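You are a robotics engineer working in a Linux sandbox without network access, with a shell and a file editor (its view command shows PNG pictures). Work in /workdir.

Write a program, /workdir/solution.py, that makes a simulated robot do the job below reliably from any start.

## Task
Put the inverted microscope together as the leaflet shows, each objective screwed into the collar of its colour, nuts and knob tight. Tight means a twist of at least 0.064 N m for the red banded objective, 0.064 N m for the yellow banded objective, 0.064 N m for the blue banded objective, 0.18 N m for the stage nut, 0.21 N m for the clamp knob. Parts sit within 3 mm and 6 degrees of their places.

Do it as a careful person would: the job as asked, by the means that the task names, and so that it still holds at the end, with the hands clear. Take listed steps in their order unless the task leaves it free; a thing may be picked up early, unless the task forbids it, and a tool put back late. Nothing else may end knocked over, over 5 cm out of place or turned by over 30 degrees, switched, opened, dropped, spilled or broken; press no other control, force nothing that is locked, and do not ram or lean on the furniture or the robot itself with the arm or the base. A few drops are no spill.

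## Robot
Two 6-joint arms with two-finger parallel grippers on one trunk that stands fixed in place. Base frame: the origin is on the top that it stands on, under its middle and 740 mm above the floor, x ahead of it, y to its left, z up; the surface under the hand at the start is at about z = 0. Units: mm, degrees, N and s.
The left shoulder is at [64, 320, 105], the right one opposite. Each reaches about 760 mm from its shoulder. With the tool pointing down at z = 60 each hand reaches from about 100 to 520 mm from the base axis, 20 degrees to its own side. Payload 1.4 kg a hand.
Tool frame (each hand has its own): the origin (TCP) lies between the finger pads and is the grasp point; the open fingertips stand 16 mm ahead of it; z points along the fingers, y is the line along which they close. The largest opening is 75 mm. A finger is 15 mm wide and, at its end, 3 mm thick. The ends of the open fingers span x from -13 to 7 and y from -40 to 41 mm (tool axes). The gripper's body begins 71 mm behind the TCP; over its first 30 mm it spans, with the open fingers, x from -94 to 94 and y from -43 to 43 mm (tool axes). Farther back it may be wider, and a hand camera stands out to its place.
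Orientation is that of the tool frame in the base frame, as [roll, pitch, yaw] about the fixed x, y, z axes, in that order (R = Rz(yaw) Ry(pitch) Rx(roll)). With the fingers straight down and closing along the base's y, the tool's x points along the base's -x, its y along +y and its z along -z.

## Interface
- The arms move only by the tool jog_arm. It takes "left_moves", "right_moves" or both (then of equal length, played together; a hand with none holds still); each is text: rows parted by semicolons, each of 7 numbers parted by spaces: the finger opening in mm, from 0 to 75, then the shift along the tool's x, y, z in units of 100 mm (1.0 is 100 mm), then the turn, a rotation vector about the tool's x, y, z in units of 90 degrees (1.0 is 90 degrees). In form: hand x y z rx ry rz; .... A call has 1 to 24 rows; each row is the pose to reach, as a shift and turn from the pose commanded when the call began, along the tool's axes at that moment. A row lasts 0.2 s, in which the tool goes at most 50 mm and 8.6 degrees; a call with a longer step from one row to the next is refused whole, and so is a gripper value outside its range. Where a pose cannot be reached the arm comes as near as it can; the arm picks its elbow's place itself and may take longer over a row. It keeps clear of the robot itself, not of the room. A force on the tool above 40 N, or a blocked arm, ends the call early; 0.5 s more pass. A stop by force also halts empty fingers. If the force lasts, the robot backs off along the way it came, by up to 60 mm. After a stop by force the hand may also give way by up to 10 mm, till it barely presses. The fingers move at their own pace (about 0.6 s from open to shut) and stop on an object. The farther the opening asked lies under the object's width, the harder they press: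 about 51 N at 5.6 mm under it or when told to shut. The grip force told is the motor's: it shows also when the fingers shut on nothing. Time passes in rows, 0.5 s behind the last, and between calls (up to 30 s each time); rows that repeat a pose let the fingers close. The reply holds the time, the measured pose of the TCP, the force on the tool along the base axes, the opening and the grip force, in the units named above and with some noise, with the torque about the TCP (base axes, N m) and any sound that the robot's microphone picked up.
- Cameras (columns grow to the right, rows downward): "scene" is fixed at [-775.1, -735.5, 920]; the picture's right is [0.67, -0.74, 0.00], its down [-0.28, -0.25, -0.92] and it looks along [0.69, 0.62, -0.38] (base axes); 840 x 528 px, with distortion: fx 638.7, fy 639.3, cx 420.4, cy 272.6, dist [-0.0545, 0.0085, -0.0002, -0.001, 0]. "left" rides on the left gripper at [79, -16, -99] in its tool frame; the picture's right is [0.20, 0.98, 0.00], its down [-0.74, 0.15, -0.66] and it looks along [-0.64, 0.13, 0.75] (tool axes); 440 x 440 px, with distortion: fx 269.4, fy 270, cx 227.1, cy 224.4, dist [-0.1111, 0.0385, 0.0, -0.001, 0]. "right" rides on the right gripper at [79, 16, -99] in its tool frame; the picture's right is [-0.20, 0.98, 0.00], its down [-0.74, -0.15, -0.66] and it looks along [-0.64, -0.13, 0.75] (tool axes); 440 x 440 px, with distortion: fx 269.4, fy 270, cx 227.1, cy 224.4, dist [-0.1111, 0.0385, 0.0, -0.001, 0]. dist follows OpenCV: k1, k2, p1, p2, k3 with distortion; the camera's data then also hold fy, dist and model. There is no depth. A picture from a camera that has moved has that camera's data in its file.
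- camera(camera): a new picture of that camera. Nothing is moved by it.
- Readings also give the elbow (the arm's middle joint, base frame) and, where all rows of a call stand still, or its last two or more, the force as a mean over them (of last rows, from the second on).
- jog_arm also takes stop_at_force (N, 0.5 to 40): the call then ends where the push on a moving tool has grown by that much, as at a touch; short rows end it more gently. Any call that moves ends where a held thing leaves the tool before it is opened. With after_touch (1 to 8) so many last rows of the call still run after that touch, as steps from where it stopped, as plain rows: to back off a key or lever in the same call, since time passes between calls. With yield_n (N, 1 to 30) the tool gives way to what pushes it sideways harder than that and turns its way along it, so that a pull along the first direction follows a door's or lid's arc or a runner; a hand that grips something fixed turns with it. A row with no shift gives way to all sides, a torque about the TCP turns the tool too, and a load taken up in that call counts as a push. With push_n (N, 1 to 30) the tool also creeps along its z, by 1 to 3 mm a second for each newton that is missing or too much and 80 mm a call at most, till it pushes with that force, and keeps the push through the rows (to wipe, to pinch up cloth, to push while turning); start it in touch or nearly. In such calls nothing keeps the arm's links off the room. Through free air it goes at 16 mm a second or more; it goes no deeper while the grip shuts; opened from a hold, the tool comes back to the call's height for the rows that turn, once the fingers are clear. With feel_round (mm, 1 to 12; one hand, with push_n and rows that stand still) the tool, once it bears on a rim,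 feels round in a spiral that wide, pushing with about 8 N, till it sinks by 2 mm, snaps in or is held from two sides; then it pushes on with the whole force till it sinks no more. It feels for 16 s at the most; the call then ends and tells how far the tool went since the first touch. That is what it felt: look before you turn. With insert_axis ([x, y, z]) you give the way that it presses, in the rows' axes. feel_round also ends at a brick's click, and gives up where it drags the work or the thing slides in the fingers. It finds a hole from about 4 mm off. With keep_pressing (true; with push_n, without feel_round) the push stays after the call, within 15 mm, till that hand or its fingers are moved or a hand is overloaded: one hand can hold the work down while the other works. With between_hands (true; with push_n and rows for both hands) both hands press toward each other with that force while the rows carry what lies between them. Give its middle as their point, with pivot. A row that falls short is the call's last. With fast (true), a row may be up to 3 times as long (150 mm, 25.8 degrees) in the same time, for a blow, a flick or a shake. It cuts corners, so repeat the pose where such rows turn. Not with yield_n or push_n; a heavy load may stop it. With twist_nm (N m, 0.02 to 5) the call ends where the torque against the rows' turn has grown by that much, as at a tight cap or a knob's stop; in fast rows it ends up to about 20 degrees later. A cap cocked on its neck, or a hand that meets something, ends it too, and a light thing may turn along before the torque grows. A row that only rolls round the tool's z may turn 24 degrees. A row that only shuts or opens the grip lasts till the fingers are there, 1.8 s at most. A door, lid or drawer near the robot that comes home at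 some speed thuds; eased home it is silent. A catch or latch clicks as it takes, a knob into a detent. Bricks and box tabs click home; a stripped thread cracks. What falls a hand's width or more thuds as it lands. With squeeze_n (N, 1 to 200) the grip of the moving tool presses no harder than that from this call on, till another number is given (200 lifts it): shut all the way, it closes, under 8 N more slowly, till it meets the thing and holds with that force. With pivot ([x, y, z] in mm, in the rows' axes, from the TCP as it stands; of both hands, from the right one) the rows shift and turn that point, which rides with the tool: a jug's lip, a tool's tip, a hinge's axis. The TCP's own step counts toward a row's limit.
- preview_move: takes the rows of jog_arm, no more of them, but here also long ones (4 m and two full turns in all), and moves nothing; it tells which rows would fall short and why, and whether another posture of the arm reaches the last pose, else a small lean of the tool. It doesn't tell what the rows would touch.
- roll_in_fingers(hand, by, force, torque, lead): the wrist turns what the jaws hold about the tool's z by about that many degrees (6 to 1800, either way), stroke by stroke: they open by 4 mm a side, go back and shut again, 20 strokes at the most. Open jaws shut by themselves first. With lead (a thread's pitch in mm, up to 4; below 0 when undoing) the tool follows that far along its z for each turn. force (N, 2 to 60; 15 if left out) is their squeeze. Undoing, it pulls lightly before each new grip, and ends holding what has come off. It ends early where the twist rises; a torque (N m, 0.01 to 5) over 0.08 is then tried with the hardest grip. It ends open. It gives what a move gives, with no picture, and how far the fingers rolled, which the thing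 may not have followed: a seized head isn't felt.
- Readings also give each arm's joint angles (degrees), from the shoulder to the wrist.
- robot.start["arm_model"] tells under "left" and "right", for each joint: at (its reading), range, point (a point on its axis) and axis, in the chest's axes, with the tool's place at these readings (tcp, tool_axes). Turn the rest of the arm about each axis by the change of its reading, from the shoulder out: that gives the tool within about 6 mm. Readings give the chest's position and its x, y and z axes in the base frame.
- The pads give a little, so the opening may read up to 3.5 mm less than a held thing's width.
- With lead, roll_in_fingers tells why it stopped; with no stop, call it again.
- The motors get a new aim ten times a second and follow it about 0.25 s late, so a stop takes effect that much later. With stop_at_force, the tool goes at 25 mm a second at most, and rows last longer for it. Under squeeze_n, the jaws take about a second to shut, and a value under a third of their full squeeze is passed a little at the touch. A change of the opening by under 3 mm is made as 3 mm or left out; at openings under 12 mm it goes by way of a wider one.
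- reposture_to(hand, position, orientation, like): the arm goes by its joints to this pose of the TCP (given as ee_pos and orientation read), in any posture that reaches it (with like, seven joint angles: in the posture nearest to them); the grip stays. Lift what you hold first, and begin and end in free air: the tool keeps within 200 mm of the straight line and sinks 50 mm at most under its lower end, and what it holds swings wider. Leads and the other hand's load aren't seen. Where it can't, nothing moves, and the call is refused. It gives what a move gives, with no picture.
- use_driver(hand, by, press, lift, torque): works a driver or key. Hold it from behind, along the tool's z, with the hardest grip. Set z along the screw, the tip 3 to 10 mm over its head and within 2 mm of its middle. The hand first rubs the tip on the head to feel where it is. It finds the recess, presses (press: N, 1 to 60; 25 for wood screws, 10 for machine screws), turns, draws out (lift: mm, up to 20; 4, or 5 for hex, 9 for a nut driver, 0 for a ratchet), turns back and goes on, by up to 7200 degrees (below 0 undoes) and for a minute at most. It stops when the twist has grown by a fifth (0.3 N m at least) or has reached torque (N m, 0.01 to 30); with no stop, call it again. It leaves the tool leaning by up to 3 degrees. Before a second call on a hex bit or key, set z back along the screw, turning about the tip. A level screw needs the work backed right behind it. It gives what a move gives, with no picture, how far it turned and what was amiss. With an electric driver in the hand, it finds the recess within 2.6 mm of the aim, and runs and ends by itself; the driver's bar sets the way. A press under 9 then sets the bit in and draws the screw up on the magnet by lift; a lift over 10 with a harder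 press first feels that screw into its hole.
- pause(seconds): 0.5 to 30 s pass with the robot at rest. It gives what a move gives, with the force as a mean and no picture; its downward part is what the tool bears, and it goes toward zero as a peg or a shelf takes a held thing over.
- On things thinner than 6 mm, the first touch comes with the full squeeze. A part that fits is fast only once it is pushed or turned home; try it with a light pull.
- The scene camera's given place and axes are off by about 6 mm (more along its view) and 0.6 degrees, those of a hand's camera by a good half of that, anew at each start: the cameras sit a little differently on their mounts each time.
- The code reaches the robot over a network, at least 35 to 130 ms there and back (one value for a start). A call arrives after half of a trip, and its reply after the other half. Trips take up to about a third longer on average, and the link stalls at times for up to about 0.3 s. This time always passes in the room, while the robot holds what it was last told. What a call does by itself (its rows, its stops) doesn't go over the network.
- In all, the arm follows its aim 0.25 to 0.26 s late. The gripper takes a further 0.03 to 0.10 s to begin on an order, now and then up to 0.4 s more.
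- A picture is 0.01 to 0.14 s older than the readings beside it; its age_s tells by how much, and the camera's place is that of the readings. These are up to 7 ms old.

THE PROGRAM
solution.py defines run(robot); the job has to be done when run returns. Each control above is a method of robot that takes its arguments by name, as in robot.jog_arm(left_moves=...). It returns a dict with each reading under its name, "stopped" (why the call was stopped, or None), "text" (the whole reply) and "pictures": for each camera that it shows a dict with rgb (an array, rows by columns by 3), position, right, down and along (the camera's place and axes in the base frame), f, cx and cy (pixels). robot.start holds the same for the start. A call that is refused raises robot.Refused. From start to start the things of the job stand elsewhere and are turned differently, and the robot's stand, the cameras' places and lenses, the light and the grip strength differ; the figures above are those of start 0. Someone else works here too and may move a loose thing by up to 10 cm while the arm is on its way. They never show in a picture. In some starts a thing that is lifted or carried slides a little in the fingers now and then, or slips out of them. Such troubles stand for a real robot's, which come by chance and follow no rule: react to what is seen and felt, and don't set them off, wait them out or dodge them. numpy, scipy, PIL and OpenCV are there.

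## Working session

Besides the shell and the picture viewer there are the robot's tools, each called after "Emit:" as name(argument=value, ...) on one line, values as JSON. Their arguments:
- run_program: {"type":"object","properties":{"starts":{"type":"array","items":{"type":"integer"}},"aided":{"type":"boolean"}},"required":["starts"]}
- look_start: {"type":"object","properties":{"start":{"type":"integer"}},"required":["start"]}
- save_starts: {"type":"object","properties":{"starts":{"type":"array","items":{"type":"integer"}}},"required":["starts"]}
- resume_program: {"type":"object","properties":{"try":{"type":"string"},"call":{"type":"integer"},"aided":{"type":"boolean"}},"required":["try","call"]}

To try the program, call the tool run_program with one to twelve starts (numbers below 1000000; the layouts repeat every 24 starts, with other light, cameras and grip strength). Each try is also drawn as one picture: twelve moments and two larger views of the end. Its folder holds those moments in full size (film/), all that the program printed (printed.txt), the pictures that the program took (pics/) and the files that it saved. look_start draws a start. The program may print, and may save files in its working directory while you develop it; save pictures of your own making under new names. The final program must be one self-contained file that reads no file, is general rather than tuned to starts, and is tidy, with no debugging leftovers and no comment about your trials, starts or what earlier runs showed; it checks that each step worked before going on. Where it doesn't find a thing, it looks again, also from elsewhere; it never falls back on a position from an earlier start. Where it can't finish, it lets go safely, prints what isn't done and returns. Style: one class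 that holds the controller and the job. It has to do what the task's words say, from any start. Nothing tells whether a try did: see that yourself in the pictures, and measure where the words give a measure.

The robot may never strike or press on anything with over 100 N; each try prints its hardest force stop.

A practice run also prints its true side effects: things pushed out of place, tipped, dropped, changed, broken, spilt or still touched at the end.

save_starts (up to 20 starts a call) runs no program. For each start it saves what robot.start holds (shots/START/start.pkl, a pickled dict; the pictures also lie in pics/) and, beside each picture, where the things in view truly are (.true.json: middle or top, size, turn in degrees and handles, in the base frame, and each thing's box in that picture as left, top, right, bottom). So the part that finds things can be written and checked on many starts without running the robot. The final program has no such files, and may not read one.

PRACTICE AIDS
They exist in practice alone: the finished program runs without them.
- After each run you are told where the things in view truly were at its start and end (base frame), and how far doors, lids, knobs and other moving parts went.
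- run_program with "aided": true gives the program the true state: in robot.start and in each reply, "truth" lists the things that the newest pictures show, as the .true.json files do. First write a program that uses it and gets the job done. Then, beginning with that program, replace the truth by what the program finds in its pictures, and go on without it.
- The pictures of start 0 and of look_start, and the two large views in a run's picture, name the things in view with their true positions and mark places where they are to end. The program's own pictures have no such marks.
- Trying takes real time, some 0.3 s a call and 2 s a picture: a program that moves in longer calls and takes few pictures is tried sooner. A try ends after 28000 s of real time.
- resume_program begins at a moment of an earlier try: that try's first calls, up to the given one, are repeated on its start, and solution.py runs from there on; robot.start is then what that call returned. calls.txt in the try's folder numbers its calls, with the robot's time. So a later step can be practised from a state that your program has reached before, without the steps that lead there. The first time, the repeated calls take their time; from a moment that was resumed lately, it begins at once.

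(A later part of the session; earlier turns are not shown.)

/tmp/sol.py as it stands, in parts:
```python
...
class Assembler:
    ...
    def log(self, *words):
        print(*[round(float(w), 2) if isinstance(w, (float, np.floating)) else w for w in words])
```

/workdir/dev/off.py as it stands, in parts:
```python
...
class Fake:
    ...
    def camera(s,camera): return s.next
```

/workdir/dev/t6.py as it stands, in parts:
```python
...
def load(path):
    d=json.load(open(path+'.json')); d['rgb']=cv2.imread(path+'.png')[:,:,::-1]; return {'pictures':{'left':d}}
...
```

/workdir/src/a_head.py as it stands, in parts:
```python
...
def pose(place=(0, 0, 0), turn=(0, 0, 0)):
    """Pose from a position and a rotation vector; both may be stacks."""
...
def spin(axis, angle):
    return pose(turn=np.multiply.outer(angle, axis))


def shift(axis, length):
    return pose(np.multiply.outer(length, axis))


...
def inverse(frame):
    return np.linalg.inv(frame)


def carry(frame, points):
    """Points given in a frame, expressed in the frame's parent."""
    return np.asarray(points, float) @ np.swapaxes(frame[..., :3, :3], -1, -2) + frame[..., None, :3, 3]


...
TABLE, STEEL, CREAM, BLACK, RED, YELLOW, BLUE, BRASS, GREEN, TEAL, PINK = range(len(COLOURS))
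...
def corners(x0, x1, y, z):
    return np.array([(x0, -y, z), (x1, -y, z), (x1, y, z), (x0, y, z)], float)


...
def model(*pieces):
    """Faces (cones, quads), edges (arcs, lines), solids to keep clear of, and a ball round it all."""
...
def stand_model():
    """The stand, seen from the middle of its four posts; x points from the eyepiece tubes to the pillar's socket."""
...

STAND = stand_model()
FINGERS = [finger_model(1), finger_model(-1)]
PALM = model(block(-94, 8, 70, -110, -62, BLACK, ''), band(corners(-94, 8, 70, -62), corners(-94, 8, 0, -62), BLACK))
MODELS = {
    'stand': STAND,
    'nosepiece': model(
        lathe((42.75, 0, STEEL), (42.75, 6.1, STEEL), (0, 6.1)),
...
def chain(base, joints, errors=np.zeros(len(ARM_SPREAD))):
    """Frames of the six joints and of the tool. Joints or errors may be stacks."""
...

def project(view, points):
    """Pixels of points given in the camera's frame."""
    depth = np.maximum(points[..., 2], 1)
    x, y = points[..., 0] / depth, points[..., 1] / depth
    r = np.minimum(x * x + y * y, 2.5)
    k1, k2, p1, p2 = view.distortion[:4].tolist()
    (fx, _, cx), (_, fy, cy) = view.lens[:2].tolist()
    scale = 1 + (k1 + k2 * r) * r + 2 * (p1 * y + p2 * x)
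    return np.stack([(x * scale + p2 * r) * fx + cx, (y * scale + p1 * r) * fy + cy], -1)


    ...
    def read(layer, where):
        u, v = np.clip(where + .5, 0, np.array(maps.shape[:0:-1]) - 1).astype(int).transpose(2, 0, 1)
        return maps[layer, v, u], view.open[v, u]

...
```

View /workdir/v/a.png

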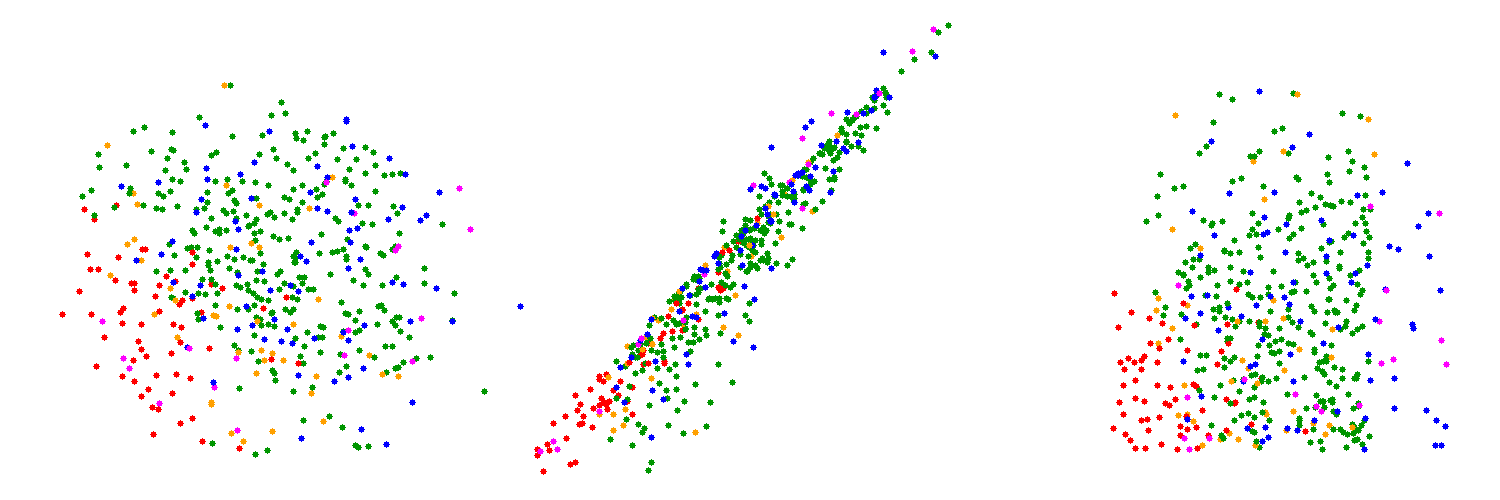

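```bash
cd /workdir && python3 - <<'E'
s=open('src/a_head.py').read()
s=s.replace('''STAND = stand_model()
FINGERS''','''def leaflet_model():
    """The board on its easel, with the dark patch of its last drawing. It leans back along x."""
    board = shift(Z, 4.4) @ spin(Y, -60)
    sheet, patch = carry(board, corners(0, 302, 210.3, 0)), carry(board @ shift(Y, -146.5), corners(20, 72.2, 27.3, .9))
    return model(dict(quads=[[*sheet.flat, CREAM], [*patch.flat, BLACK]],
                      lines=np.r_[np.c_[sheet, np.roll(sheet, 1, 0)], np.c_[patch, np.roll(patch, 1, 0)]],
                      solids=[[*inverse(board @ pose((151, 0, -20)))[:3].flat, 158, 218, 25],
                              [*pose((-110, 0, -20))[:3].flat, 90, 210, 20]]))


FINGERS''').replace("    'stand': STAND,\n","    'stand': stand_model(),\n    'leaflet': leaflet_model(),\n")
s=s.replace('''def project(view, points):''','''def finger_balls():
    """Balls (x, y, z, radius) that fill the finger on the +y side, with its pad at y = 0."""
    balls = []
    for z in (14.3, 11, 7, 2.5, -3, -9, -16, -25, -36, -52):
        radius = np.interp(-z, (-15.5, 12.5, 56), (2.3, 7.1, 25.3)) / 2
        far = -3.5 + .9 * (z - 15.5) + radius
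        balls += [(x, radius, z, radius) for x in np.linspace(6.6 - radius, far, 2 + int((6.6 - far) / (3.5 + 1.5 * radius)))]
    return np.array(balls)


FINGER_BALLS = finger_balls()
PALM_BALLS = np.array([(x, y, -84, 21) for x in (-74, -44, -12) for y in (-26, 0, 26)]
                      + [(-44, 0, -120, 38), (-44, 0, -160, 38), (10, 0, -112, 22), (44, 0, -112, 22), (76, 0, -108, 20)])
# Balls of the links: the joint whose frame carries each, its place there and its radius.
LINK_BALLS = np.array([(0, 0, 0, 25, 50), (0, 0, 0, 65, 45)] + [(1, 0, 0, z, 42) for z in range(0, 265, 44)]
                      + [(2, -60, 0, z, 40) for z in range(20, 246, 45)] + [(3, 0, 0, 37, 40), (3, 0, 0, 74, 40)], float)
TRUNK = np.array([(0, 0, z, 55) for z in range(0, 500, 40)], float)


def hand_balls(gap, camera):
    finger = FINGER_BALLS + [0, gap / 2, 0, 0]
    return np.r_[finger, finger * [1, -1, 1, 1], PALM_BALLS, [[*camera[:3, 3], 20]]]


def link_balls(frames):
    return np.concatenate([carry(frames[joint], LINK_BALLS[LINK_BALLS[:, 0] == joint, 1:4]) for joint in range(4)], -2)


def between(points, radii, balls):
    """Least room between stacks of balls and other balls."""
    squares = ((points ** 2).sum(-1)[..., None] + (balls[..., None, :, :3] ** 2).sum(-1)
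               - 2 * points @ np.swapaxes(balls[..., :3], -1, -2))
    return (np.sqrt(abs(squares)) - radii[:, None] - balls[..., None, :, 3]).min((-1, -2))


# ---------------------------------------------------------------- pictures

def project(view, points):''')
open('src/a_head.py','w').write(s)
E
cat > dev/t7.py <<'E'
from off import *
o=pickle.load(open('runs/006_start0/probe.pkl','rb'))
base=pose((60,300,0)); rows=[]
H=hand_balls(75,pose((79,-16,-99))); print(len(H))
for T,q,t in o:
    bad="robot's body" in t and 'no clear' in t
    if 'short' in t and not bad: continue
    F=chain(base,q); p=carry(T,H[:,:3]); L=np.c_[link_balls(F),LINK_BALLS[:,4]]
    rows.append((bad,between(p,H[:,3],L[:2]),between(p,H[:,3],L[2:9]),between(np.r_[p,L[9:,:3]],np.r_[H[:,3],L[9:,3]],TRUNK),between(p[-1:],H[-1:,3],L[:9]),between(p[:-15],H[:-15,3],L[:9]),*q))
rows=np.array(rows,float); m=rows[:,1:4].min(1)
for k in np.argsort(m)[::1]:
    if rows[k,0] and m[k]>5 or not rows[k,0] and m[k]<15: print(rows[k].round())
E
python3 dev/t7.py
```

```text
101
[  0.  58.   1. 153.   1.  31.  43. -28. 126.  82.  -0.  14.]
[  0.  36.   2. 148.   2.  82.  62. -29. 140.  50.  -8.  23.]
[  1.  19.   5.  66.  17. 109. -69. -49. 157.  26.   5.  -5.]
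[  0.  44.   6.  73.   6.  57.  91. -45. 136.  64. -18.  34.]
[  0.  31.   7. 115.  97.   7.  69. -34. 132.  82.   0. -62.]
[  0.  44.   9.  91.   9.  35.  52. -45. 135.  82. -44.  79.]
[  0.  80.   9. 125.   9.  54.  59. -32. 126.  76.  -3.  20.]
[  1.   9.  22.  64.   9.  59.  80. -52. 164.  37. -48.  51.]
[  0.  63.  10. 207.  10.  42.  -2. -24. 127.  77.  -0.  22.]
[  0.  18.  10. 144.  18.  28. 111. -35. 157.  62. -55.  94.]
[  1.  10.  15.  79.  10.  42.  68. -48. 159.  47. -40.  57.]
[  0.  60.  11. 188.  12.  91.  12. -34. 132.  62.   2.  -5.]
[  0.  41.  12. 210.  12.  66.  -7. -22. 141.  53.  -5.  32.]
[  0.  92.  13. 194.  13.  72.   8. -39. 123.  76.  -5.  13.]
[  0.  65.  13. 217.  13.  93.  51. -13. 129.  63.  -0.   9.]
[  0.  48.  14. 207.  14. 104.  -2. -25. 137.  49.  -6.  17.]
[  0.  69.  15. 211.  15.  94. -11. -24. 130.  65.   1.  -3.]
[  1.  35.  15. 171.  73.  15.  24. -34. 147.  63.  30. -80.]
[  1.  32.  16. 203.  43.  16.  -9. -34. 148.  59. -19.  70.]
[  1.  45.  17. 134.  70.  17.  90. -31. 140.  66.   8. -57.]
[  1.  32.  17. 170.  57.  17.  62. -25. 146.  59.   0. -47.]
[  1.  42.  21. 162.  35.  25.  82. -25. 140.  65.   0. -32.]
[   1.   44.   31.   38.   61.   31. -100.  -32.  149.   53.   17.  -58.]
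[  1.  37.  46. 103.  37.  99.  70. -43. 166.  14. -38.  33.]
```

```bash
cd /workdir && python3 - <<'E'
import pickle,numpy as np
from scipy.spatial.transform import Rotation as R
np.set_printoptions(precision=1,suppress=True,linewidth=170)
l=pickle.load(open('runs/005_start0/log.pkl','rb'))
m=[(c['left'],o) for t,c,o in l if t=='move']
for (Rc,p),o in m[-50:]:
    print(o['t'],p-[330,270,100],np.array(o['left_ee_pos'])-[330,270,100],R.from_matrix(R.from_euler('xyz',o['left_orientation'],degrees=True).as_matrix()@Rc.T).as_rotvec(degrees=True),np.array(o['left_contact_force']))
E
```

```text
64.0 [-0.  0. -0.] [ 0.4 -0.6  0.9] [-0.1  0.2  0.1] [-0.8  0.6 -0.2]
66.0 [-0.  0. -0.] [ 0.5 -0.4  1. ] [-0.1  0.1  0.2] [-0.7 -0.1  0. ]
67.0 [ 0.5  0.  -0. ] [ 1.  -0.9  1.2] [-0.2  0.1  0. ] [-2.1  0.4 -0.1]
67.8 [ 1.  0. -0.] [ 0.9 -0.4  0.7] [-0.1  0.2  0.1] [-1.  -0.2  0.9]
68.7 [ 1.5  0.  -0. ] [ 0.9 -0.4  0.7] [-0.1  0.2  0.1] [-2.4 -1.   0. ]
69.5 [ 2.  0. -0.] [ 1.3 -0.6  0. ] [-0.1  0.3  0.1] [-4.5 -0.4 -1.4]
70.4 [ 3.  0. -0.] [ 1.4 -0.5  0.1] [-0.1  0.3  0.1] [-2.7  0.8  0.1]
71.2 [ 4.  0. -0.] [ 3.4 -0.5 -0.1] [-0.1  0.3  0.2] [-2.5  0.3 -0.7]
72.0 [ 6.  0. -0.] [ 5.3 -0.4  0.1] [-0.1  0.2  0.2] [-3.1  0.4 -1.2]
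72.9 [ 5.  0. -0.] [ 5.4 -0.4  0.1] [-0.1  0.2  0.2] [-3.   1.  -0.9]
73.7 [ 4.  0. -0.] [ 5.  -0.2  0.1] [-0.1  0.2  0.3] [ 2.3 -0.8  1.3]
74.6 [ 3.  0. -0.] [ 4.  -0.1 -0.6] [-0.1  0.3  0.2] [ 2.7 -0.2  0.7]
75.4 [ 2.  0. -0.] [ 1.9 -0.4 -0.8] [-0.1  0.5  0.2] [2.5 0.4 0.7]
76.2 [ 1.  0. -0.] [ 0.7  0.2 -0.9] [-0.1  0.5  0.2] [ 2.7 -1.   1.2]
77.2 [-0.  0. -0.] [-0.1 -0.4 -0.6] [-0.1  0.4  0.1] [ 4.4 -0.4  0. ]
78.1 [-1.  0. -0.] [-1.9  0.3 -0.9] [-0.1  0.4  0.2] [2.7 0.1 1. ]
78.9 [-2.  0. -0.] [-3.  -0.4 -0.9] [-0.1  0.5  0.1] [ 2.3 -0.7  1.6]
79.8 [-0.  0. -0.] [-2.4  0.4 -0.9] [-0.1  0.4  0.2] [-2.  -0.4 -0.1]
80.7 [-0.   0.5 -0. ] [-2.4  0.4 -0.9] [-0.1  0.4  0.2] [-2.2  1.2 -0.8]
81.5 [-0.  1. -0.] [-1.4  0.4 -0.4] [-0.1  0.3  0.2] [-3.1  1.  -2. ]
82.3 [-0.   1.5 -0. ] [-0.9  0.6 -0.1] [-0.1  0.2  0.3] [-1.7  0.5  0.6]
83.2 [-0.  2. -0.] [-0.5  1.4  0. ] [-0.1  0.2  0.3] [ 0.4 -0.5 -0.8]
84.0 [-0.  3. -0.] [-0.6  2.4 -0.1] [-0.1  0.2  0.4] [-0.3 -0.4 -0.3]
84.9 [-0.  4. -0.] [-0.6  2.4 -0.1] [-0.1  0.2  0.4] [-0.1 -0.5 -0.2]
85.7 [-0.  6. -0.] [ 0.   5.4 -0.1] [-0.1  0.1  0.4] [ 0.6  0.  -0.4]
86.6 [-0.  5. -0.] [ 0.   5.2 -0.1] [-0.1  0.1  0.4] [-1.4 -0.2 -0.2]
87.4 [-0.  4. -0.] [0.3 4.4 0.1] [-0.1  0.1  0.2] [-2.2  0.8 -1.1]
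88.3 [-0.  3. -0.] [0.3 3.4 0.3] [-0.1  0.1  0.1] [-2.5  0.7 -0.9]
89.1 [-0.  2. -0.] [0.2 2.3 0.3] [-0.2  0.  -0.1] [-1.3  0.  -1. ]
90.0 [-0.  1. -0.] [0.1 1.3 0.3] [-0.2  0.  -0.2] [ 0.   0.1 -0.5]
90.8 [-0.  0. -0.] [ 0.2  0.  -0.1] [-0.2  0.1 -0.2] [1.1 1.2 0.3]
91.7 [-0. -1. -0.] [ 0.1 -0.7  0. ] [-0.2  0.1 -0.2] [-0.6  0.6  0. ]
92.5 [-0. -2. -0.] [-0.2 -1.9 -0.1] [-0.2  0.1 -0.2] [-0.4  0.4  0.3]
93.4 [-0.  0. -0.] [-0.1 -0.7  0.2] [-0.2  0.1  0. ] [-0.6  0.2  0.2]
94.2 [-0.   0.   0.5] [ 0.2 -0.7  0.7] [-0.2  0.   0. ] [-2.1 -0.2 -0.5]
95.0 [-0.  0.  1.] [ 0.3 -0.7  0.7] [-0.2  0.   0. ] [-1.1  0.3 -1.3]
95.9 [-0.   0.   1.5] [ 0.5 -0.8  1.4] [-0.2  0.   0. ] [-1.3  1.3 -1.6]
96.7 [-0.  0.  2.] [ 0.  -0.9  1.8] [-0.2  0.   0. ] [ 2.2 -0.5 -0.2]
97.6 [-0.  0.  3.] [ 0.4 -0.9  2.2] [-0.2  0.   0. ] [-0.9  0.4 -1.1]
98.4 [-0.  0.  4.] [ 0.6 -1.1  3.5] [-0.2 -0.1 -0.1] [-2.   0.1 -2.4]
99.3 [-0.  0.  6.] [ 0.6 -0.9  4.6] [-0.2  0.   0. ] [-1.6 -0.1 -1.8]
100.1 [-0.  0.  5.] [ 0.7 -0.8  4.6] [-0.2 -0.1 -0. ] [-1.7 -0.6 -1.3]
101.0 [-0.  0.  4.] [-0.1 -0.4  3.8] [-0.2  0.1  0.1] [ 0.8 -1.1  1. ]
101.8 [-0.  0.  3.] [-0.5 -0.5  3.2] [-0.1  0.2  0. ] [ 0.8 -0.5  0.6]
102.7 [-0.  0.  2.] [-1.2 -0.5  2.3] [-0.1  0.3  0. ] [ 1.4 -0.3  1.5]
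103.5 [-0.  0.  1.] [-0.9 -0.6  1.5] [-0.1  0.2  0. ] [2.6 0.7 1.1]
104.4 [-0.  0. -0.] [-0.2 -0.8  0.7] [-0.2  0.1  0. ] [-0.4  0.5  1.2]
105.2 [-0.  0. -1.] [-0.8 -0.8 -0.6] [-0.1  0.2  0. ] [0.7 0.  0.8]
106.1 [-0.  0. -2.] [-0.5 -0.4 -1.9] [-0.2  0.1  0.1] [0.7 0.3 1.4]
107.0 [-0.  0. -0.] [-0.6 -0.6 -1.5] [-0.2  0.1  0. ] [-0.8 -0.4 -1.6]
```

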